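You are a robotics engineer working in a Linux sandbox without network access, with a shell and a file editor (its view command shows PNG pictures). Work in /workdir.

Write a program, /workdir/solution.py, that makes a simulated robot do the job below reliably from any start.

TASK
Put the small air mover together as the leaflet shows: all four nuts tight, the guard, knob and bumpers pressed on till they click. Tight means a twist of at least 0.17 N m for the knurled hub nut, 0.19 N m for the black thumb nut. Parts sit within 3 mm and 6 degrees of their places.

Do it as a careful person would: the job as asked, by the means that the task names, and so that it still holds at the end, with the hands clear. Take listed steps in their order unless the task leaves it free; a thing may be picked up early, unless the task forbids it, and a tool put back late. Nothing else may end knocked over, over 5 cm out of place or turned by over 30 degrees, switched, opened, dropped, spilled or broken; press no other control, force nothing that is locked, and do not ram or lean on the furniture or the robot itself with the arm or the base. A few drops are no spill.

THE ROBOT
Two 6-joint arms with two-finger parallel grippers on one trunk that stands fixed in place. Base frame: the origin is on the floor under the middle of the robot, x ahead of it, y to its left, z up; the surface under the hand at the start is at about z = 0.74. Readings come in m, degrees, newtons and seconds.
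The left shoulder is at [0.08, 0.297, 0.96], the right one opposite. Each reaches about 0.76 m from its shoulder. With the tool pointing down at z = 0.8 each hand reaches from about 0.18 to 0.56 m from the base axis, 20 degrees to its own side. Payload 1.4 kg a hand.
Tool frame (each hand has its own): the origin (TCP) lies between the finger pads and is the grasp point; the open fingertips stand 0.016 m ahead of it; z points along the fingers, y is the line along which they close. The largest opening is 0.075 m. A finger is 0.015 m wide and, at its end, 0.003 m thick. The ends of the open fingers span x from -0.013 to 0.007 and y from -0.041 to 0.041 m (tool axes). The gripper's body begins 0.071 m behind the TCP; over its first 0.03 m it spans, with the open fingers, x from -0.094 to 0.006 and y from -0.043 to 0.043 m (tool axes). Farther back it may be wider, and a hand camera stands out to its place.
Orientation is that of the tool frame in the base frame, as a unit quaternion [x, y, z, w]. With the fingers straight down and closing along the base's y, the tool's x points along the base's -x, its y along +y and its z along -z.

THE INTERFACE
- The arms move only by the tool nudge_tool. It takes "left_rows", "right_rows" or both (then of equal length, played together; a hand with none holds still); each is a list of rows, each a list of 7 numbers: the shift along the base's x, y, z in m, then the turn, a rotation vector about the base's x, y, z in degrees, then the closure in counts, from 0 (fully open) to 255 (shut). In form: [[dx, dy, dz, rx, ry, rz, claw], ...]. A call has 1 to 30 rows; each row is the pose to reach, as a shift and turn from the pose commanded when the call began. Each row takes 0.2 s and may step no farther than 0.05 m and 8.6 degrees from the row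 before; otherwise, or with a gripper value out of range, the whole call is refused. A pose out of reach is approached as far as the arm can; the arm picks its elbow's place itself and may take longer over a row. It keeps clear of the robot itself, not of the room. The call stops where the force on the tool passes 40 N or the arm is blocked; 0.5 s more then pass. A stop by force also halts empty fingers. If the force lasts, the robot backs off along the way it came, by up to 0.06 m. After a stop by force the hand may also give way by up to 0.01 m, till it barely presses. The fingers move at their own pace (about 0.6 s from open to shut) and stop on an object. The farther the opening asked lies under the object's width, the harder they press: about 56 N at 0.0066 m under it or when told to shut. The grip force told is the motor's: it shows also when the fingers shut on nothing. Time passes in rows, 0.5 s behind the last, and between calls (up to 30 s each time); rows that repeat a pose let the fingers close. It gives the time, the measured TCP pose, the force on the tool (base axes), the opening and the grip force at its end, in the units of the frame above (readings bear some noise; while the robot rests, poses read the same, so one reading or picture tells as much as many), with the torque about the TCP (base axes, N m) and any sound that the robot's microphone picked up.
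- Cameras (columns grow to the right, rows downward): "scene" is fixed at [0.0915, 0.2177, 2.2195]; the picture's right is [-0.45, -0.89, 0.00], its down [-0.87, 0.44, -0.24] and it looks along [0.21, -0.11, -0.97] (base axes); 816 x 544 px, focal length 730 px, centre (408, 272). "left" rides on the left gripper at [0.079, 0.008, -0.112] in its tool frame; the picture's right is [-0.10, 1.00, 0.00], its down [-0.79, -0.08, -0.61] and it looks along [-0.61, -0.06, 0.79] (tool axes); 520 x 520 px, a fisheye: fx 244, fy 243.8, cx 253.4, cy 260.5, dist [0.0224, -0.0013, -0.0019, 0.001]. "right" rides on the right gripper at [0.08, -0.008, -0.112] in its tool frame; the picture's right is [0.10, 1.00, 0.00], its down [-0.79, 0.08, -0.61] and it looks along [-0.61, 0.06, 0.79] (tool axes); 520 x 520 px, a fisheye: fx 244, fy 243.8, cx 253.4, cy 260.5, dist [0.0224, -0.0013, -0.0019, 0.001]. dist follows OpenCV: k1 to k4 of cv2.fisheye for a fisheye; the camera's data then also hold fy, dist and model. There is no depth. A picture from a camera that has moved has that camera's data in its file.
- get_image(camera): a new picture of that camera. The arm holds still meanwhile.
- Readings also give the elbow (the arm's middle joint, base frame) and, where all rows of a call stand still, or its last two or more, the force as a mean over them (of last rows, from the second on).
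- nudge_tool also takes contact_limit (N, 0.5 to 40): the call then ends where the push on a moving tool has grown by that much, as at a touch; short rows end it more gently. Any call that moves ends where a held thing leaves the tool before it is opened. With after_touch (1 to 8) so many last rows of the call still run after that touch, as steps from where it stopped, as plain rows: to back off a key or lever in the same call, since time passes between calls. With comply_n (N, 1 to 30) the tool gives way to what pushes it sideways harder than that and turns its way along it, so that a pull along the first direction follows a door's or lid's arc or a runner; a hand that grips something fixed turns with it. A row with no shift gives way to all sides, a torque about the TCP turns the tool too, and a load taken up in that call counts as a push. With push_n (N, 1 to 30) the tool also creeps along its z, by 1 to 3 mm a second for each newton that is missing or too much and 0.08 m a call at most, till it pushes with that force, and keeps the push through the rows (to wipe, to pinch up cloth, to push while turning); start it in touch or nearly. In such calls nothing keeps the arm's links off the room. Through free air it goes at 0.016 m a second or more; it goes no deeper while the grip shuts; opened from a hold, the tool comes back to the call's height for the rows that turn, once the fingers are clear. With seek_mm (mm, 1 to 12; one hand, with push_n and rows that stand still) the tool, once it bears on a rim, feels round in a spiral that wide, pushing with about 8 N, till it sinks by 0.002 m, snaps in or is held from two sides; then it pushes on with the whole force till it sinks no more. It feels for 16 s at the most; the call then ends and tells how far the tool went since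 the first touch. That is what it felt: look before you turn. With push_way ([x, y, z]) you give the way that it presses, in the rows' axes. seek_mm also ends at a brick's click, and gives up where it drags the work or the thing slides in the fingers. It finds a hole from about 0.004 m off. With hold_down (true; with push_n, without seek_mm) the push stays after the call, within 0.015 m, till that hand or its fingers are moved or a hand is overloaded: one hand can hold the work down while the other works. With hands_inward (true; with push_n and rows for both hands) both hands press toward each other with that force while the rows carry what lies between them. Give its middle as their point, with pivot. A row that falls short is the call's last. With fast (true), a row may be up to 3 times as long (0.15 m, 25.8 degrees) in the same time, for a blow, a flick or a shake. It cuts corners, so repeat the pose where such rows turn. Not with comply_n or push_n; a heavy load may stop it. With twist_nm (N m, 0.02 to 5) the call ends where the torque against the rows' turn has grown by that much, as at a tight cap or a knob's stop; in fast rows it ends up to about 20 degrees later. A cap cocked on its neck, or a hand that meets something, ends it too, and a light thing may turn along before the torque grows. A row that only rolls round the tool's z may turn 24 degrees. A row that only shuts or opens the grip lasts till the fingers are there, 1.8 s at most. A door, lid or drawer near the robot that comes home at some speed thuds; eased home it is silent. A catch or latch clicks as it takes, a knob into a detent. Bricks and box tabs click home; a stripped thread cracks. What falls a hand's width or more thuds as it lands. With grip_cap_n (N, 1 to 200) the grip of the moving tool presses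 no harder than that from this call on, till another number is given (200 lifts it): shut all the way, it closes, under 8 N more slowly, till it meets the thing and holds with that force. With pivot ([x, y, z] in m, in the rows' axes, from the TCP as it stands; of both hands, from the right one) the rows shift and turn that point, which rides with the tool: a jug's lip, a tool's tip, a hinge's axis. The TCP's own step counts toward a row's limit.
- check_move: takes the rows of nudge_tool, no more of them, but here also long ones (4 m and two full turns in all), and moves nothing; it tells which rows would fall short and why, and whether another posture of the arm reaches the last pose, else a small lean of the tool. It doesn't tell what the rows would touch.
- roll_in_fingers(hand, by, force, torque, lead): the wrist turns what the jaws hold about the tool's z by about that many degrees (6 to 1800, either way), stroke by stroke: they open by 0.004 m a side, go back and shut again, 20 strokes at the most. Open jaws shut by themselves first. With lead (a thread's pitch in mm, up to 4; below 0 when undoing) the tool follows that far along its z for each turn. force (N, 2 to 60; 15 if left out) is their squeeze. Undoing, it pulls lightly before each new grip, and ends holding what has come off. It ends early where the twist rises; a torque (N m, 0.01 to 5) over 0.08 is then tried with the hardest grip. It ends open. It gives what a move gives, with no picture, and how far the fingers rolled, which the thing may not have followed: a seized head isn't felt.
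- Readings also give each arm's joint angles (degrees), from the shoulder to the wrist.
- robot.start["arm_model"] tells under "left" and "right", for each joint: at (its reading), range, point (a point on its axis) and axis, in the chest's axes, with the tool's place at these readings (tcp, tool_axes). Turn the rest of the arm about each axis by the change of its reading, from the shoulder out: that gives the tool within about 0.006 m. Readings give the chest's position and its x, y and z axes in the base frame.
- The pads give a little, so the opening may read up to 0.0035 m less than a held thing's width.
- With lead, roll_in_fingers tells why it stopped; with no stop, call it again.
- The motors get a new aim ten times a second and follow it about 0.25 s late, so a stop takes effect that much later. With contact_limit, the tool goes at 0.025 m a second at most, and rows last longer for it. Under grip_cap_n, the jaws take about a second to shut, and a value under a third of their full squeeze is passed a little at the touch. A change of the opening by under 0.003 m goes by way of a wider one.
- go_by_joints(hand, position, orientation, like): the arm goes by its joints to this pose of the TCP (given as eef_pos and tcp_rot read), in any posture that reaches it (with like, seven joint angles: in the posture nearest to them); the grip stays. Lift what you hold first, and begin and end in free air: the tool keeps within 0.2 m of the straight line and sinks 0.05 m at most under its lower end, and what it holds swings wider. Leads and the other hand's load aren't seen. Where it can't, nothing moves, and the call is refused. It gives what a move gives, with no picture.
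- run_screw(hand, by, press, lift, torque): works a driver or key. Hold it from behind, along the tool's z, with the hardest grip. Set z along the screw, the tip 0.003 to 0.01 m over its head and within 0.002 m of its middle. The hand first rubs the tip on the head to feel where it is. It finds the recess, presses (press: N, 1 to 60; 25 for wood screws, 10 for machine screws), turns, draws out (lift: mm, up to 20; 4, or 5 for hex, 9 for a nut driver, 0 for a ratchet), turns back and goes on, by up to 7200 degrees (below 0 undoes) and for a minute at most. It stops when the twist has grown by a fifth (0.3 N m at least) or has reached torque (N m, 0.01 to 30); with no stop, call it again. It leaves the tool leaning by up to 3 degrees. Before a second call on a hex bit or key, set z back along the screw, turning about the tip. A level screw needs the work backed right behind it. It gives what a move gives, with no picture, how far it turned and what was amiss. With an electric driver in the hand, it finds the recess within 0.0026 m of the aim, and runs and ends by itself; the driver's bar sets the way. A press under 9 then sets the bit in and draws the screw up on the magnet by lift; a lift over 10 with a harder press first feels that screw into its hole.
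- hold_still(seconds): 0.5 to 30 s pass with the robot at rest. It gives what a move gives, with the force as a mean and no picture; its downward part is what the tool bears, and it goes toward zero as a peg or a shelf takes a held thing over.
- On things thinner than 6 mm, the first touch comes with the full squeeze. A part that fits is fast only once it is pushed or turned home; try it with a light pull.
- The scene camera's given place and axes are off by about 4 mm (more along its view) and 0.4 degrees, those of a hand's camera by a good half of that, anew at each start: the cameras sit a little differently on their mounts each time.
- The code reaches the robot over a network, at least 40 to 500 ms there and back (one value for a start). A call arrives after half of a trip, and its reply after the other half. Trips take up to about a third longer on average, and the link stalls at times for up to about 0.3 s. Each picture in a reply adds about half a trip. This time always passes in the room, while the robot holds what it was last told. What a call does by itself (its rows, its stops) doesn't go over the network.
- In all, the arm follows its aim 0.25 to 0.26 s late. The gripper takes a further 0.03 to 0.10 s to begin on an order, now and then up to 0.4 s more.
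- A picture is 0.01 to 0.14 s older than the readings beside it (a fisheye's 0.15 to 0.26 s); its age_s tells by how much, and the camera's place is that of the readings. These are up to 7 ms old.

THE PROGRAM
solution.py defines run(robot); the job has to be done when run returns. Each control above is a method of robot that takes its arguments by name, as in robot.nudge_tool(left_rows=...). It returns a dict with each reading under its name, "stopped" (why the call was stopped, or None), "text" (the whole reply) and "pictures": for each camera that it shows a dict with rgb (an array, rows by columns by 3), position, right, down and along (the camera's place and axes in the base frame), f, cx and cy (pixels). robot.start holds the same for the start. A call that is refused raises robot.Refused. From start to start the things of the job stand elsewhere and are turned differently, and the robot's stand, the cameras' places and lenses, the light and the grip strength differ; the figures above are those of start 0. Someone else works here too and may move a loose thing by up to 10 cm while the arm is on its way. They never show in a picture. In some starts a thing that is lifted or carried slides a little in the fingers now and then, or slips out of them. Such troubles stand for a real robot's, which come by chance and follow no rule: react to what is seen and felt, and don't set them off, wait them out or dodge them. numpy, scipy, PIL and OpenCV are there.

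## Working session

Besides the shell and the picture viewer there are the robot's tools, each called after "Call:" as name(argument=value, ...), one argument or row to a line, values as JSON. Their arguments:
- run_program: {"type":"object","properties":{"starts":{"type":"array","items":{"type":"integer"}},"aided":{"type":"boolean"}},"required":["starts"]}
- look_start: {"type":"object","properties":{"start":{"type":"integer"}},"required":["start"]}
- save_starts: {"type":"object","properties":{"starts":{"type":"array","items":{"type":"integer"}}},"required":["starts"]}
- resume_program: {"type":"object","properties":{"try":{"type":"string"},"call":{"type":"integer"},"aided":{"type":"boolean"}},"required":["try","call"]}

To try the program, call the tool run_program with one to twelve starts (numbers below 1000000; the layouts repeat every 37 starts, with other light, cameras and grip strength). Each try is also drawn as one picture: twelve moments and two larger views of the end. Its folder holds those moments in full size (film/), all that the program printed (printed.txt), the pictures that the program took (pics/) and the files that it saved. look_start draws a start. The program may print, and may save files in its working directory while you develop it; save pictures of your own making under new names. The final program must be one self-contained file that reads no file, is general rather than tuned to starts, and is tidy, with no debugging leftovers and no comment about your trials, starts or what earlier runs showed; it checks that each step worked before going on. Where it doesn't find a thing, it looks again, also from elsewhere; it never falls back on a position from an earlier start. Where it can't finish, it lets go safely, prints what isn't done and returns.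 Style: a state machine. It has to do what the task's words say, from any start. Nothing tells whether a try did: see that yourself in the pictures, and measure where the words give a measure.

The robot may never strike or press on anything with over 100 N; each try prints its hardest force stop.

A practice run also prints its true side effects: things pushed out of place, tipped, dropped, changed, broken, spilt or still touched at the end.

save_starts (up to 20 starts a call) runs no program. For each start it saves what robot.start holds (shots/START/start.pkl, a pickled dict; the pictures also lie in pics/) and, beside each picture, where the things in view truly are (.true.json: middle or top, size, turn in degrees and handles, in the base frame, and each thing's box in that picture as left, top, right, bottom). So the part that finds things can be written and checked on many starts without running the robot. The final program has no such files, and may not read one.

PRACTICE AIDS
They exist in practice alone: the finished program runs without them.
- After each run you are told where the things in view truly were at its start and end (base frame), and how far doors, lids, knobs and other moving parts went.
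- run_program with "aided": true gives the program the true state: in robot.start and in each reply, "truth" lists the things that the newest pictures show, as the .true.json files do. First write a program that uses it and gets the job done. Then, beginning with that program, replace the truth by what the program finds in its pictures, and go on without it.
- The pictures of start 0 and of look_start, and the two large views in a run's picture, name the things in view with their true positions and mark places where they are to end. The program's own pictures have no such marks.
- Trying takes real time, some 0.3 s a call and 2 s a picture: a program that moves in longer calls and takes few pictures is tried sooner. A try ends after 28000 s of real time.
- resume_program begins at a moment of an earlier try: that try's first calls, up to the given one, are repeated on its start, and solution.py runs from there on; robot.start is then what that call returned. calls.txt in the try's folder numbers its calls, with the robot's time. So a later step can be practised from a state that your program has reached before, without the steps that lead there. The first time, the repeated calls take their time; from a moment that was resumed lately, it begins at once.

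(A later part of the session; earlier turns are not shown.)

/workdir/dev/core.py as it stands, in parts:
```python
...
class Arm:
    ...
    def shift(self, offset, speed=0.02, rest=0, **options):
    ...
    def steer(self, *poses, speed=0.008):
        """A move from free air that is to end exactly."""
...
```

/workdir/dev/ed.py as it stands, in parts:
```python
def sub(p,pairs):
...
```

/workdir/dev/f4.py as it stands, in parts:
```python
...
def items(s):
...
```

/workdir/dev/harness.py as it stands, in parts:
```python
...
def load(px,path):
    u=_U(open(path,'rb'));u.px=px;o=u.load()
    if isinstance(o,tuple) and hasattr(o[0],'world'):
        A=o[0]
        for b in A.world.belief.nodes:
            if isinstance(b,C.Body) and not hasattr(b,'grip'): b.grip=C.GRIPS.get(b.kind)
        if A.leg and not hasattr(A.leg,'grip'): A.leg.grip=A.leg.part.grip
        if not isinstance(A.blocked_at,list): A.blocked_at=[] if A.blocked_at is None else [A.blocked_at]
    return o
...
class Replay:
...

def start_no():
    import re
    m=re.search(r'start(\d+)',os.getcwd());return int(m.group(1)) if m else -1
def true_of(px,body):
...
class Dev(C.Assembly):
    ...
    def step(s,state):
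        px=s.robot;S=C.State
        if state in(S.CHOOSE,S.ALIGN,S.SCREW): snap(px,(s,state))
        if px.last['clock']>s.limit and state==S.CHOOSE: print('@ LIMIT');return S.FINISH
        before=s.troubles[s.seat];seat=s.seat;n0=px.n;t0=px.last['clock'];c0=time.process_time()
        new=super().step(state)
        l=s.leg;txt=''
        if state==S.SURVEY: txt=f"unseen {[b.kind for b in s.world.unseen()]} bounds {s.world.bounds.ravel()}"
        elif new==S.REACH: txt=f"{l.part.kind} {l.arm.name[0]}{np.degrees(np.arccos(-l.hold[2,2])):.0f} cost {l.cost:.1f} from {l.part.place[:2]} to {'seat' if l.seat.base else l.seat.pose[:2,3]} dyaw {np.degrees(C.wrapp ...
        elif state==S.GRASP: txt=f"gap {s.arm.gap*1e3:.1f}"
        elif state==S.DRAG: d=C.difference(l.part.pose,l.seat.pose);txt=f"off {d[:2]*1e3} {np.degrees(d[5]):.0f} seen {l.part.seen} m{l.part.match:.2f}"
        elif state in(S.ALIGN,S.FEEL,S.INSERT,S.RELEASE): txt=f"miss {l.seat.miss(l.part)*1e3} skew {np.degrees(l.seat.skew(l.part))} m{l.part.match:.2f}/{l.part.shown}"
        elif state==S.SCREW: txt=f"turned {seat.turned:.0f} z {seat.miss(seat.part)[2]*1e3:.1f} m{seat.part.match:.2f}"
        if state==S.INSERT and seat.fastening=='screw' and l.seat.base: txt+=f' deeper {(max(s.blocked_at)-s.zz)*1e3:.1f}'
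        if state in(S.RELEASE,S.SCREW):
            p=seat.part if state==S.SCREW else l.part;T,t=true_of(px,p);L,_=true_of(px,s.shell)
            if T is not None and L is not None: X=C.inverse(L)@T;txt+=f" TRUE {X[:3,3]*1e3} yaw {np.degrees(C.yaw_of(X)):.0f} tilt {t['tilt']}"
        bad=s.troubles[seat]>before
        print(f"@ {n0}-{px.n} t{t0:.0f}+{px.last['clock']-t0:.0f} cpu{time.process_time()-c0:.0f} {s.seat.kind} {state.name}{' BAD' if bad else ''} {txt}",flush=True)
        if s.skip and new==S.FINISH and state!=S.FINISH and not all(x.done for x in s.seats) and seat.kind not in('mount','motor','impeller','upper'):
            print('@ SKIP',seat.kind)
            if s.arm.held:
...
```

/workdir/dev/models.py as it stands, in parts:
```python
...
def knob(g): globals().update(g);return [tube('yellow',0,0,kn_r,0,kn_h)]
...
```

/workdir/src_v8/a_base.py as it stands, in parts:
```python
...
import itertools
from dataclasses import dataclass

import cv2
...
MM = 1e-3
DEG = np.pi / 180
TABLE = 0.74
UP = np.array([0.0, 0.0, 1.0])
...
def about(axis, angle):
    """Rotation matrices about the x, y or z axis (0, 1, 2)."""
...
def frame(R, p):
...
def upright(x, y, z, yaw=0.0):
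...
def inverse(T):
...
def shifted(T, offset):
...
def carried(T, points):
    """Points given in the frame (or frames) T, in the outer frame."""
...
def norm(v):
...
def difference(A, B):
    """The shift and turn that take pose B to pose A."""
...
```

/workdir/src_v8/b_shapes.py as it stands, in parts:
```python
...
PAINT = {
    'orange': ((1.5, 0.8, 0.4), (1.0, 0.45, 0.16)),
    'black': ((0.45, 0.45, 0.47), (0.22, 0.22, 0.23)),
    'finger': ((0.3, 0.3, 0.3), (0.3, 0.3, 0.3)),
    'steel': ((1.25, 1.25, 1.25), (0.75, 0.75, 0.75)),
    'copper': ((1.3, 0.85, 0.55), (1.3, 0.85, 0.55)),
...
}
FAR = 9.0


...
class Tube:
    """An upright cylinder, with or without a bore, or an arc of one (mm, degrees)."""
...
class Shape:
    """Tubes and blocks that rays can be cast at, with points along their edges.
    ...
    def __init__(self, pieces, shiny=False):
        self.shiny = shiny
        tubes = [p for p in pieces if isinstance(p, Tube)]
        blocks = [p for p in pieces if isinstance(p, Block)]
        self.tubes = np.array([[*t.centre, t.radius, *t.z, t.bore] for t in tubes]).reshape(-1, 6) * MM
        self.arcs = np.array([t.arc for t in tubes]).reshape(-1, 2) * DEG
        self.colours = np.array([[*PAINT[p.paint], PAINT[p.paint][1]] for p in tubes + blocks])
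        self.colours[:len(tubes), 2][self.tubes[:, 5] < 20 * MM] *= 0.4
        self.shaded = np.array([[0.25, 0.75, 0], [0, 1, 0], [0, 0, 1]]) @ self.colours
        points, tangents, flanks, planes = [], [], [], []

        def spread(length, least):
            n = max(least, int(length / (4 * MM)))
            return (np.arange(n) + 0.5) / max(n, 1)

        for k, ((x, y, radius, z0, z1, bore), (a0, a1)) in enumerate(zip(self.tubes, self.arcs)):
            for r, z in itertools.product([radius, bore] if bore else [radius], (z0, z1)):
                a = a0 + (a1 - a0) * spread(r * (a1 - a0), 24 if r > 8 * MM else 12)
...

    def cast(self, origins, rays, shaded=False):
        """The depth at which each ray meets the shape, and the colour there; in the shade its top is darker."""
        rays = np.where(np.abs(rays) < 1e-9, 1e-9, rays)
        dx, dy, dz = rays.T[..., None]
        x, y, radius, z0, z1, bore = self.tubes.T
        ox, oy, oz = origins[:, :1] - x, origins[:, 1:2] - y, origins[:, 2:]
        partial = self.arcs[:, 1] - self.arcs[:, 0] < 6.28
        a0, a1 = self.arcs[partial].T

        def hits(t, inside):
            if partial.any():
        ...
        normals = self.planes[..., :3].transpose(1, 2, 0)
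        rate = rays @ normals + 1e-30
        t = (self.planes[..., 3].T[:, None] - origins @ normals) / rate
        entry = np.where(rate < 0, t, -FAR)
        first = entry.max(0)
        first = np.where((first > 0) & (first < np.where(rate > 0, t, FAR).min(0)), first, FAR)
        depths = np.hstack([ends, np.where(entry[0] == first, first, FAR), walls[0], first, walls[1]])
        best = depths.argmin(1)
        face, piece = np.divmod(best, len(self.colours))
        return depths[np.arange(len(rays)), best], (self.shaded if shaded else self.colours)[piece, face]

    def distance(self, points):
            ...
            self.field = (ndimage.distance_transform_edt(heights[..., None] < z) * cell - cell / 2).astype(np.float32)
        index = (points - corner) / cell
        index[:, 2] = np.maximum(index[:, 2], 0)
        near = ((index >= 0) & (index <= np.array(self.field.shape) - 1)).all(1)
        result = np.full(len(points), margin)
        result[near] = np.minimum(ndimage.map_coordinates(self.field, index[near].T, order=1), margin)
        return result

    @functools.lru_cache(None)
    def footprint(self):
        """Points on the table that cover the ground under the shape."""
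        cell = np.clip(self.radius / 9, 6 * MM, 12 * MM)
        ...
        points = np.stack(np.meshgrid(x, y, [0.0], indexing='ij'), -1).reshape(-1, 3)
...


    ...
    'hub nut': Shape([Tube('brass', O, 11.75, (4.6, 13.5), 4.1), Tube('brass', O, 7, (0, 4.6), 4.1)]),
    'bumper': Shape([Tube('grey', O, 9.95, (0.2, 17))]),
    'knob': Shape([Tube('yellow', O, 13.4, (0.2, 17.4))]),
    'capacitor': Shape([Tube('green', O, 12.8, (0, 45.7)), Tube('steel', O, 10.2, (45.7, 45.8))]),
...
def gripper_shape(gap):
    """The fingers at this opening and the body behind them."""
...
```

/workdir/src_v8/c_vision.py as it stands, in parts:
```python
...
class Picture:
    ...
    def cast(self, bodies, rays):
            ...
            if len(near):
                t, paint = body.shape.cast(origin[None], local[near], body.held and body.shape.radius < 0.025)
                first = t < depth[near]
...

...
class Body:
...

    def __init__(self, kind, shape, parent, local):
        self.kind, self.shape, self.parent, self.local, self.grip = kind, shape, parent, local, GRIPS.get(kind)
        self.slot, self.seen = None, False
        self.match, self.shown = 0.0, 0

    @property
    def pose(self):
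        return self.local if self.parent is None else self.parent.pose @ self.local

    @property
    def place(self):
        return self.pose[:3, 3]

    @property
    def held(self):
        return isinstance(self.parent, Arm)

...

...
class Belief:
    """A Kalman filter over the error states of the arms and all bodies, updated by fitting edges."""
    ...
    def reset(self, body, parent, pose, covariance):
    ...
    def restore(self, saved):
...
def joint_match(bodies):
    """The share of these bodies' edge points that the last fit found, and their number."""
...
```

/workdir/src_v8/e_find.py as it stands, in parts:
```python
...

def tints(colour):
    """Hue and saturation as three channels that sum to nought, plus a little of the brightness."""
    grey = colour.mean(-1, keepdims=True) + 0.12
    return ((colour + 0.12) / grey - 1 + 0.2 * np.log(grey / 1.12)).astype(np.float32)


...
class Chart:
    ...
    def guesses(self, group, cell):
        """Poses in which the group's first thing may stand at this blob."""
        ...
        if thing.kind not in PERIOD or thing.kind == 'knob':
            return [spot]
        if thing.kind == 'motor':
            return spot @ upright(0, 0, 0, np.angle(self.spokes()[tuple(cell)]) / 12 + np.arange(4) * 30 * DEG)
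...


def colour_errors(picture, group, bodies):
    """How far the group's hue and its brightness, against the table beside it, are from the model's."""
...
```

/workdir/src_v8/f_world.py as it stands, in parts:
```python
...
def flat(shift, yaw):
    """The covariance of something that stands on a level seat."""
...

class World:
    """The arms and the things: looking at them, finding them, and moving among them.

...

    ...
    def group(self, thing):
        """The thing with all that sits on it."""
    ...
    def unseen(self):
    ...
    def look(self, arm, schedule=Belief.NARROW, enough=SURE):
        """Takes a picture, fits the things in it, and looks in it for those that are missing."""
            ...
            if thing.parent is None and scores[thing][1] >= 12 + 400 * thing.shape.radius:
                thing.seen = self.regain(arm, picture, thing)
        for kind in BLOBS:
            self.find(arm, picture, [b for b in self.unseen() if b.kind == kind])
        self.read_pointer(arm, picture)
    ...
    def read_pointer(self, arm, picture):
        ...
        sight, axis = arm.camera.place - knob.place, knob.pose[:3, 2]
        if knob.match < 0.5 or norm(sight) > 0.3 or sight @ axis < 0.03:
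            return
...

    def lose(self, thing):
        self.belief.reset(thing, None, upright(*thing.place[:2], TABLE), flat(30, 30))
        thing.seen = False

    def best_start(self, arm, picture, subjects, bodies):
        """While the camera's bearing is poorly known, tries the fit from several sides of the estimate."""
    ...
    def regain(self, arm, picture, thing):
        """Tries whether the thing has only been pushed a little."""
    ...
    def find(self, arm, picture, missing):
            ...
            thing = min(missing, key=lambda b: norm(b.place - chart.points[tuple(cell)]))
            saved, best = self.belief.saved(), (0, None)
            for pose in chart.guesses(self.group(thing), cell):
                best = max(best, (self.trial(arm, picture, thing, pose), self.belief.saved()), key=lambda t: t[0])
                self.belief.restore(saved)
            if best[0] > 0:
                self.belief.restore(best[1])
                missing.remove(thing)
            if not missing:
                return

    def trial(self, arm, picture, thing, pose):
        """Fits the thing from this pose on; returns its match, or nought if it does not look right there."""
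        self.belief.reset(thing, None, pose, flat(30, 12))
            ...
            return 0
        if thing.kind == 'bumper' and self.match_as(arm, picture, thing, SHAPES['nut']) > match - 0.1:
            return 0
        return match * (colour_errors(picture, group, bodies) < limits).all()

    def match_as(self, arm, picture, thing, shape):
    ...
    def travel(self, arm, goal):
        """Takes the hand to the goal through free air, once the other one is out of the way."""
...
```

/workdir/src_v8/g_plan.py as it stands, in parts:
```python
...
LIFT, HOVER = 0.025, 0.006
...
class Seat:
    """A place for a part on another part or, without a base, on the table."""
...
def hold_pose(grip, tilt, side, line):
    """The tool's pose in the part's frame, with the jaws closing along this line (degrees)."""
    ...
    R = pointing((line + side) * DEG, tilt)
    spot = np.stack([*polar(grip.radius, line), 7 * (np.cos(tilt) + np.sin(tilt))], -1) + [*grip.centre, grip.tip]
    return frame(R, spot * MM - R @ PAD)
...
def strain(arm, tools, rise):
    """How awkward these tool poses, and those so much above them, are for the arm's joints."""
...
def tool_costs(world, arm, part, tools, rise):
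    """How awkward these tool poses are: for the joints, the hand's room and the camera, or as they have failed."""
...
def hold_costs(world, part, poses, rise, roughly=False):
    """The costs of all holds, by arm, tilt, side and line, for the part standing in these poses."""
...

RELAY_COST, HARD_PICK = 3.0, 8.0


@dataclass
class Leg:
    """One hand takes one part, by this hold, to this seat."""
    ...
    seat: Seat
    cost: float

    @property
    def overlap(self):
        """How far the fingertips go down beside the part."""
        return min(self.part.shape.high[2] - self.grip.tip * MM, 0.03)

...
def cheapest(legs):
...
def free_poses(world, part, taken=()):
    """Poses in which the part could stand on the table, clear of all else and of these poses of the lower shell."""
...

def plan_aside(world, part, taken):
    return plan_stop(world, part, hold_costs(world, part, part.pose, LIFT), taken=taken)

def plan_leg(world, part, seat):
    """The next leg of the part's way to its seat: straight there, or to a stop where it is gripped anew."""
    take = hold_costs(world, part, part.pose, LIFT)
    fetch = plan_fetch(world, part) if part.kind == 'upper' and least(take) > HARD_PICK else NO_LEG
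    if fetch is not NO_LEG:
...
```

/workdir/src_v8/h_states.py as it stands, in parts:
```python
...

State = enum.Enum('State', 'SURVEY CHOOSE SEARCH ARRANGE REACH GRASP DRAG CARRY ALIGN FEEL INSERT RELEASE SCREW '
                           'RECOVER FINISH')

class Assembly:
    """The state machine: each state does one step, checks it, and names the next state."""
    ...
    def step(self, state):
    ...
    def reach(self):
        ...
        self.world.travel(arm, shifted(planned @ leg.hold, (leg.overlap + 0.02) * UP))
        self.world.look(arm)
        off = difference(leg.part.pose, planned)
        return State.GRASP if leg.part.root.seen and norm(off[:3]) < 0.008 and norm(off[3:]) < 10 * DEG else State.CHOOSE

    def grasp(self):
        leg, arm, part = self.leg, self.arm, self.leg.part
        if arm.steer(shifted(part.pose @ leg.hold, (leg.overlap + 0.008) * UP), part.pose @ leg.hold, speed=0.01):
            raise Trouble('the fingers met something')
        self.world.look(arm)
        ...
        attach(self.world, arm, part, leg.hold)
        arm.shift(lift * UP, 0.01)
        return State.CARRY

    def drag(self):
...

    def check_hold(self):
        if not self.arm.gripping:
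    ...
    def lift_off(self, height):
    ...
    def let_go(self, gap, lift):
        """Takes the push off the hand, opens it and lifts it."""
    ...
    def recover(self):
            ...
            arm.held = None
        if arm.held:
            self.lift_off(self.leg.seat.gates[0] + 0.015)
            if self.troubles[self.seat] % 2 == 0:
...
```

View /workdir/v/a.png

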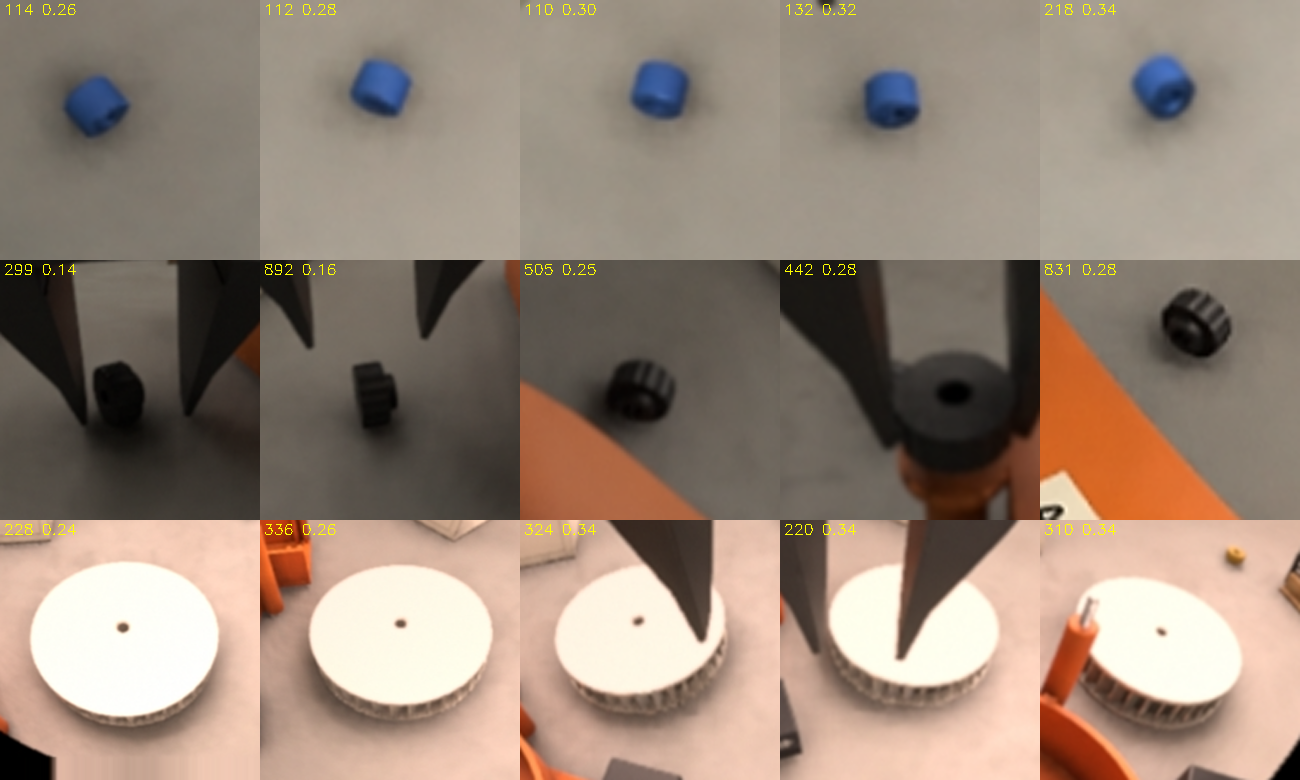

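```bash
cd /workdir/dev; export OMP_NUM_THREADS=1 OPENBLAS_NUM_THREADS=1
cat > /tmp/e1.py <<'EOF'
from ed import *
sub('src/a_base.py',[("from dataclasses import dataclass\n","from dataclasses import dataclass, replace\n")])
sub('src/b_shapes.py',[
("""FAR = 9.0
""","""# How these colours mix on a thing's ends, sides and bores, by how it is lit.
LIGHTS = {'plain': np.eye(3), 'shaded': [[0.25, 0.75, 0], [0, 1, 0], [0, 0, 1]], 'lying': [[0, 1, 0], [0.6, 0.4, 0], [0, 0, 1]]}
FAR = 9.0
"""),
("""        self.colours = np.array([[*PAINT[p.paint], PAINT[p.paint][1]] for p in tubes + blocks])
        self.colours[:len(tubes), 2][self.tubes[:, 5] < 20 * MM] *= 0.4
        self.shaded = np.array([[0.25, 0.75, 0], [0, 1, 0], [0, 0, 1]]) @ self.colours
""","""        colours = np.array([[*PAINT[p.paint], PAINT[p.paint][1]] for p in tubes + blocks])
        colours[:len(tubes), 2][self.tubes[:, 5] < 20 * MM] *= 0.4
        self.colours = {light: mixing @ colours for light, mixing in LIGHTS.items()}
"""),
("""    def cast(self, origins, rays, shaded=False):
        \"\"\"The depth at which each ray meets the shape, and the colour there; in the shade its top is darker.\"\"\"
""","""    def cast(self, origins, rays, light='plain'):
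        \"\"\"The depth at which each ray meets the shape, and the colour there.\"\"\"
"""),
("""np.divmod(best, len(self.colours))
        return depths[np.arange(len(rays)), best], (self.shaded if shaded else self.colours)[piece, face]
""","""np.divmod(best, len(self.colours[light]))
        return depths[np.arange(len(rays)), best], self.colours[light][piece, face]
"""),
("""    @functools.lru_cache(None)
    def footprint""","""    def resting(self, lean):
        \"\"\"The shape's pose when it leans so far about its x axis, with its middle over the origin.\"\"\"
        R = about(0, lean)
        return frame(R, [*-R[:2] @ self.middle, -(self.points @ R[2]).min()])

    @functools.lru_cache(None)
    def footprint"""),
("""Shape([Tube('grey', O, 9.95, (0.2, 17))])""","""Shape([Tube('grey', O, 9.95, (0.2, 17)), Tube('finger', O, 3.9, (0.1, 0.2))])"""),
("""Shape([Tube('yellow', O, 13.4, (0.2, 17.4))])""","""Shape([Tube('yellow', O, 13.4, (0.2, 17.4)), Tube('brass', O, 3.3, (0.1, 0.2))])"""),
])
sub('src/c_vision.py',[
("body.held and body.shape.radius < 0.025)","body.light)"),
("        self.slot, self.seen = None, False\n","        self.slot, self.seen, self.upset = None, False, False\n"),
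("""    @property
    def root(self):""","""    @property
    def lean(self):
        \"\"\"How the thing stands, in quarter turns from upright.\"\"\"
        return round(np.arccos(np.clip(self.pose[2, 2], -1, 1)) / (90 * DEG))

    @property
    def light(self):
        return 'lying' if self.lean == 1 else 'shaded' if self.held and self.shape.radius < 0.025 else 'plain'

    @property
    def root(self):"""),
])
sub('src/e_find.py',[
("""

def tints(colour):""","""# The leans, in quarter turns, in which a part may come to rest after a fall or a knock.
TOPPLES = {'mount': (1,), 'nut': (1, 2), 'hub nut': (1, 2), 'bumper': (1, 2), 'knob': (1, 2), 'capacitor': (1, 2)}


def postures(thing, place):
    \"\"\"The poses in which the thing may rest at this place.\"\"\"
    leans = (0, *TOPPLES.get(thing.kind, ())) if thing.upset else (0,)
    return [upright(*place[:2], TABLE, yaw * DEG) @ thing.shape.resting(lean * 90 * DEG)
            for lean in leans for yaw in range(0, 360, 30 if lean == 1 else 360)]


def tints(colour):"""),
("            return [spot]\n","            return postures(thing, spot[:3, 3])\n"),
])
sub('src/f_world.py',[
("""                thing.seen = self.regain(arm, picture, thing)
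""","""                thing.seen = self.regain(arm, picture, thing)
                thing.upset |= not thing.seen
"""),
("or sight @ axis < 0.03:","or sight @ axis < 0.03 or knob.lean:"),
("""        thing.seen = False

""","""        thing.seen, thing.upset = False, True

"""),
("""            saved, best = self.belief.saved(), (0, None)
            for pose in chart.guesses(self.group(thing), cell):
                best = max(best, (self.trial(arm, picture, thing, pose), self.belief.saved()), key=lambda t: t[0])
                self.belief.restore(saved)
            if best[0] > 0:
                self.belief.restore(best[1])
                missing.remove(thing)
            if not missing:
                return
""","""            if self.try_poses(arm, picture, thing, chart.guesses(self.group(thing), cell)):
                missing.remove(thing)
            if not missing:
                return

    def try_poses(self, arm, picture, thing, poses, to_beat=0.0):
        \"\"\"Keeps the thing in the pose that fits best, if that beats this score.\"\"\"
        saved = self.belief.saved()
        best = to_beat, saved
        for pose in poses:
            best = max(best, (self.trial(arm, picture, thing, pose), self.belief.saved()), key=lambda t: t[0])
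            self.belief.restore(saved)
        self.belief.restore(best[1])
        return best[0] > to_beat

    def judge_posture(self, arm, picture, thing):
        \"\"\"From close by, tries whether a thing that may have toppled rests in another way than was thought.\"\"\"
        others = [pose for pose in postures(thing, carried(thing.pose, thing.shape.middle[None])[0])
                  if pose[:3, 2] @ thing.pose[:3, 2] < 0.8]
        if others and thing.seen and thing.parent is None:
            self.try_poses(arm, picture, thing, others, 1.1 * evidence([thing]))
"""),
("returns its match, or nought","returns the evidence for it, or nought"),
("        return match * (colour_errors(picture, group, bodies) < limits).all()\n","        return evidence(group) * (colour_errors(picture, group, bodies) < limits).all()\n"),
("if thing.kind == 'bumper' and self.match_as","if thing.kind == 'bumper' and not thing.upset and self.match_as"),
("""class World:
""","""def evidence(bodies):
    \"\"\"How much the edges that the last fit found outweigh those that it missed.\"\"\"
    match, shown = joint_match(bodies)
    return max(match - 0.55, 0) * shown


class World:
"""),
])
sub('src/g_plan.py',[
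("""        return min(self.part.shape.high[2] - self.grip.tip * MM, 0.03)""","""        return min(np.ptp(self.part.shape.points @ self.part.pose[2, :3]) - self.grip.tip * MM, 0.03)"""),
("7 * (np.cos(tilt) + np.sin(tilt))","7 * (np.cos(tilt) + np.abs(np.sin(tilt)))"),
("""    cost: float

""","""    cost: float
    righting: bool = False

"""),
("""def plan_aside(world, part, taken):
    return""","""def plan_righting(world, part, taken=(), quarters=-1):
    \"\"\"A leg that tips a toppled part about the line of the jaws, by so much of a quarter turn that it falls the rest.\"\"\"
    shape, lean = part.shape, part.lean * 90 * DEG
    rest = shape.resting(lean)
    waist = carried(rest, min(part.grip.tip * MM + 0.009, shape.high[2] - 0.004) * UP[None])[0] / MM
    grip = replace(part.grip, tip=max(waist[2] - 9.5, 2.5), centre=tuple(waist[:2]))
    level = inverse(rest) @ hold_pose(grip, np.arange(-35, 51, 5)[:, None] * DEG, 90, [0, 180]).reshape(-1, 4, 4)
    spins = upright(0, 0, 0, np.arange(0, 360, 360 if part.lean == 1 else 15) * DEG)
    spots = free_poses(world, part, taken)
    spots = (spots[::1 + len(spots) // 25, None] @ upright(0, 0, 0, np.arange(0, 360, 30) * DEG)).reshape(-1, 4, 4)
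    way = 2 * norm(spots[:, :3, 3] - part.place)
    options = []
    for arm, hold in itertools.product(world.arms, level if len(spots) else ()):
        take = tool_costs(world, arm, part, part.pose @ spins @ hold, LIFT)
        if np.isinf(take.min()) or carried(rest @ hold, grip.outline)[:, 2].min() < 0:
            continue
        for short, penalty in RIGHTINGS[part.lean == 2 or shape.radius > 0.025]:
            put = shape.resting(lean + quarters * (90 - short) * DEG) @ hold
            drop = max(2 * MM - carried(put, grip.outline)[:, 2].min(), 0)
            tools = shifted(spots @ put, drop * UP)
            cost = take.min() + penalty + (drop / (4 * MM)) ** 2 + way
            if drop < 0.008:
                options.append(((cost + strain(arm, tools, LIFT)).min(), cost, arm, spins[take.argmin()] @ hold, tools))
    legs = []
    for _, cost, arm, hold, tools in sorted(options, key=lambda option: option[0])[:5]:
        cost = cost + tool_costs(world, arm, part, tools, LIFT)
        legs.append(Leg(arm, part, grip, hold, Seat(part.kind, None, tools[cost.argmin()] @ inverse(hold)), cost.min(), True))
    return cheapest(legs)


def plan_aside(world, part, taken):
    if part.lean:
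        return plan_righting(world, part, taken)
    return"""),
("""    take = hold_costs(world, part, part.pose, LIFT)
    fetch""","""    if part.lean:
        return plan_righting(world, part)
    take = hold_costs(world, part, part.pose, LIFT)
    fetch"""),
("RELAY_COST, HARD_PICK = 3.0, 8.0\n","""RELAY_COST, HARD_PICK = 3.0, 8.0
# By how many degrees a righting may fall short of a quarter turn, and at what cost: onto a broad base, and a narrow one.
# One that does not turn the part at all only takes it to a better place.
RIGHTINGS = ((0, 0), (10, 0.5), (20, 2), (28, 5), (90, 12)), ((0, 0), (7, 1), (14, 4), (90, 12))
"""),
])
sub('src/h_states.py',[
("REACH GRASP DRAG CARRY ALIGN FEEL INSERT RELEASE SCREW '\n                           'RECOVER","REACH GRASP DRAG RIGHT CARRY ALIGN FEEL INSERT RELEASE '\n                           'SCREW RECOVER"),
("""        self.world.look(arm)
        off = difference(leg.part.pose, planned)
""","""        self.world.judge_posture(arm, self.world.look(arm), leg.part)
        off = difference(leg.part.pose, planned)
"""),
("""        if arm.steer(shifted(part.pose @ leg.hold, (leg.overlap + 0.008) * UP), part.pose @ leg.hold, speed=0.01):
""","""        over = shifted(part.pose @ leg.hold, (leg.overlap + 0.008) * UP)
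        if norm(difference(over, arm.pose)[:2]) > 0.004:
            arm.steer(over)
        if arm.steer(over, part.pose @ leg.hold, speed=0.01):
"""),
("""        arm.shift(lift * UP, 0.01)
        return State.CARRY
""","""        arm.shift(lift * UP, 0.01)
        return State.RIGHT if leg.righting else State.CARRY
"""),
("""    def check_hold(self):""","""    def right(self):
        \"\"\"Turns a toppled part in the air, lets go of it on the table and looks how it has come to rest.\"\"\"
        world, leg, arm = self.world, self.leg, self.arm
        goal = leg.seat.pose @ leg.hold
        world.travel(arm, shifted(goal, LIFT * UP))
        arm.steer(goal)
        self.let_go(leg.grip.opening, leg.overlap + 0.025)
        world.lose(leg.part, leg.seat.pose[:3, 3])
        world.look(arm, Belief.WIDE)
        return State.CHOOSE

    def check_hold(self):"""),
("""        if arm.held:
            self.lift_off(self.leg.seat.gates""","""        if arm.held and self.leg.righting:
            return State.RIGHT
        if arm.held:
            self.lift_off(self.leg.seat.gates"""),
])
sub('src/f_world.py',[("""    def lose(self, thing):
        self.belief.reset(thing, None, upright(*thing.place[:2], TABLE), flat(30, 30))
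""","""    def lose(self, thing, place=None):
        x, y, _ = thing.place if place is None else place
        self.belief.reset(thing, None, upright(x, y, TABLE), flat(30, 30))
""")])
sub('dev/harness.py',[("""        if A.leg and not hasattr(A.leg,'grip')""","""            if isinstance(b,C.Body) and not hasattr(b,'upset'): b.upset=False
        for a in A.world.arms: a.fingers.shape=C.gripper_shape(a.gap)
        if A.leg and not hasattr(A.leg,'grip')"""),
("""txt=f"{l.part.kind} {l.arm.name[0]}{np.degrees(np.arccos(-l.hold[2,2])):.0f}""","""txt=f"{l.part.kind} {l.arm.name[0]}{np.degrees(np.arccos(-l.hold[2,2])):.0f}{' RIGHTING lean %d tilts %.0f %.0f -> lean %.0f'%(l.part.lean,tilt_of(l.part.pose@l.hold),tilt_of(l.seat.pose@l.hold),np.degrees(np.arccos(np.clip(l.seat.pose[2,2],-1,1)))) if l.righting else ''}"""),
("def start_no():","def tilt_of(T): return np.degrees(np.arctan2(-T[2,0],-T[2,2]))\ndef start_no():"),
("        if state==S.INSERT and seat","""        if state==S.RIGHT or state==S.REACH and l.part.upset: T,t=true_of(px,l.part);txt+=f" seen {l.part.seen} lean {l.part.lean} m{l.part.match:.2f}/{l.part.shown} TRUE {t and (t['centre'],t['tilt'])}"
        if state==S.INSERT and seat""")])
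EOF
PYTHONPATH=. python /tmp/e1.py; python build.py
cat > t41.py <<'EOF'
from harness import *
from core import *
# replays pictures after a drop, with the postures
for d,n,kind in(('022_start52',110,'mount'),('022_start41',518,'nut')):
    rb=Replay(d,n);A,st=load(rb,f'../runs/{d}/snap/{n:04d}.pkl');w=A.world
    p=[b for b in w.unseen() if b.kind==kind][0];p.upset=True;t=time.time()
    st=Assembly.step(A,st);st=Assembly.step(A,st)
    print(d,st,rb.k,time.time()-t,p.seen,p.lean,carried(p.pose,p.shape.middle[None]),p.pose[:3,2],p.match,p.shown)
    t=time.time();l=plan_leg(w,p,A.seat);print(time.time()-t,l.cost,l.arm and (l.arm.name,tilt_of(p.pose@l.hold),tilt_of(l.seat.pose@l.hold),l.seat.pose[:3,3],l.seat.pose[:3,2]))
EOF
python t41.py
```

```text
022_start52 State.CHOOSE 112 3.212924003601074 True 1 [[0.42 0.54 0.75]] [0.82 0.57 0.  ] 0.7588527532012626 54Traceback (most recent call last):
  File "/workdir/dev/t41.py", line 9, in <module>
    t=time.time();l=plan_leg(w,p,A.seat);print(time.time()-t,l.cost,l.arm and (l.arm.name,tilt_of(p.pose@l.hold),tilt_of(l.seat.pose@l.hold),l.seat.pose[:3,3],l.seat.pose[:3,2]))
                    ~~~~~~~~^^^^^^^^^^^^
  File "/workdir/dev/core.py", line 1579, in plan_leg
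    return plan_righting(world, part)
  File "/workdir/dev/core.py", line 1556, in plan_righting
    for short, penalty in RIGHTINGS[part.lean == 2 or shape.radius > 0.025]:
                          ~~~~~~~~~^^^^^^^^^^^^^^^^^^^^^^^^^^^^^^^^^^^^^^^^
TypeError: tuple indices must be integers or slices, not numpy.bool
```

```bash
cd /workdir; ls src; wc -l src/*.py; cat dev/t41.py; ls runs | tail -15
```

```text
a_base.py
b_shapes.py
c_vision.py
d_arm.py
e_find.py
f_world.py
g_plan.py
h_states.py
   146 src/a_base.py
   263 src/b_shapes.py
   281 src/c_vision.py
   186 src/d_arm.py
   162 src/e_find.py
   275 src/f_world.py
   385 src/g_plan.py
   502 src/h_states.py
  2200 total
from harness import *
from core import *
# replays pictures after a drop, with the postures
for d,n,kind in(('022_start52',110,'mount'),('022_start41',518,'nut')):
    rb=Replay(d,n);A,st=load(rb,f'../runs/{d}/snap/{n:04d}.pkl');w=A.world
    p=[b for b in w.unseen() if b.kind==kind][0];p.upset=True;t=time.time()
    st=Assembly.step(A,st);st=Assembly.step(A,st)
    print(d,st,rb.k,time.time()-t,p.seen,p.lean,carried(p.pose,p.shape.middle[None]),p.pose[:3,2],p.match,p.shown)
    t=time.time();l=plan_leg(w,p,A.seat);print(time.time()-t,l.cost,l.arm and (l.arm.name,tilt_of(p.pose@l.hold),tilt_of(l.seat.pose@l.hold),l.seat.pose[:3,3],l.seat.pose[:3,2]))
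020_start30
020_start31
021_start26
022_start37
022_start40
022_start41
022_start44
022_start48
022_start49
022_start52
022_start54
022_start58
022_start61
022_start63
022_start64
```

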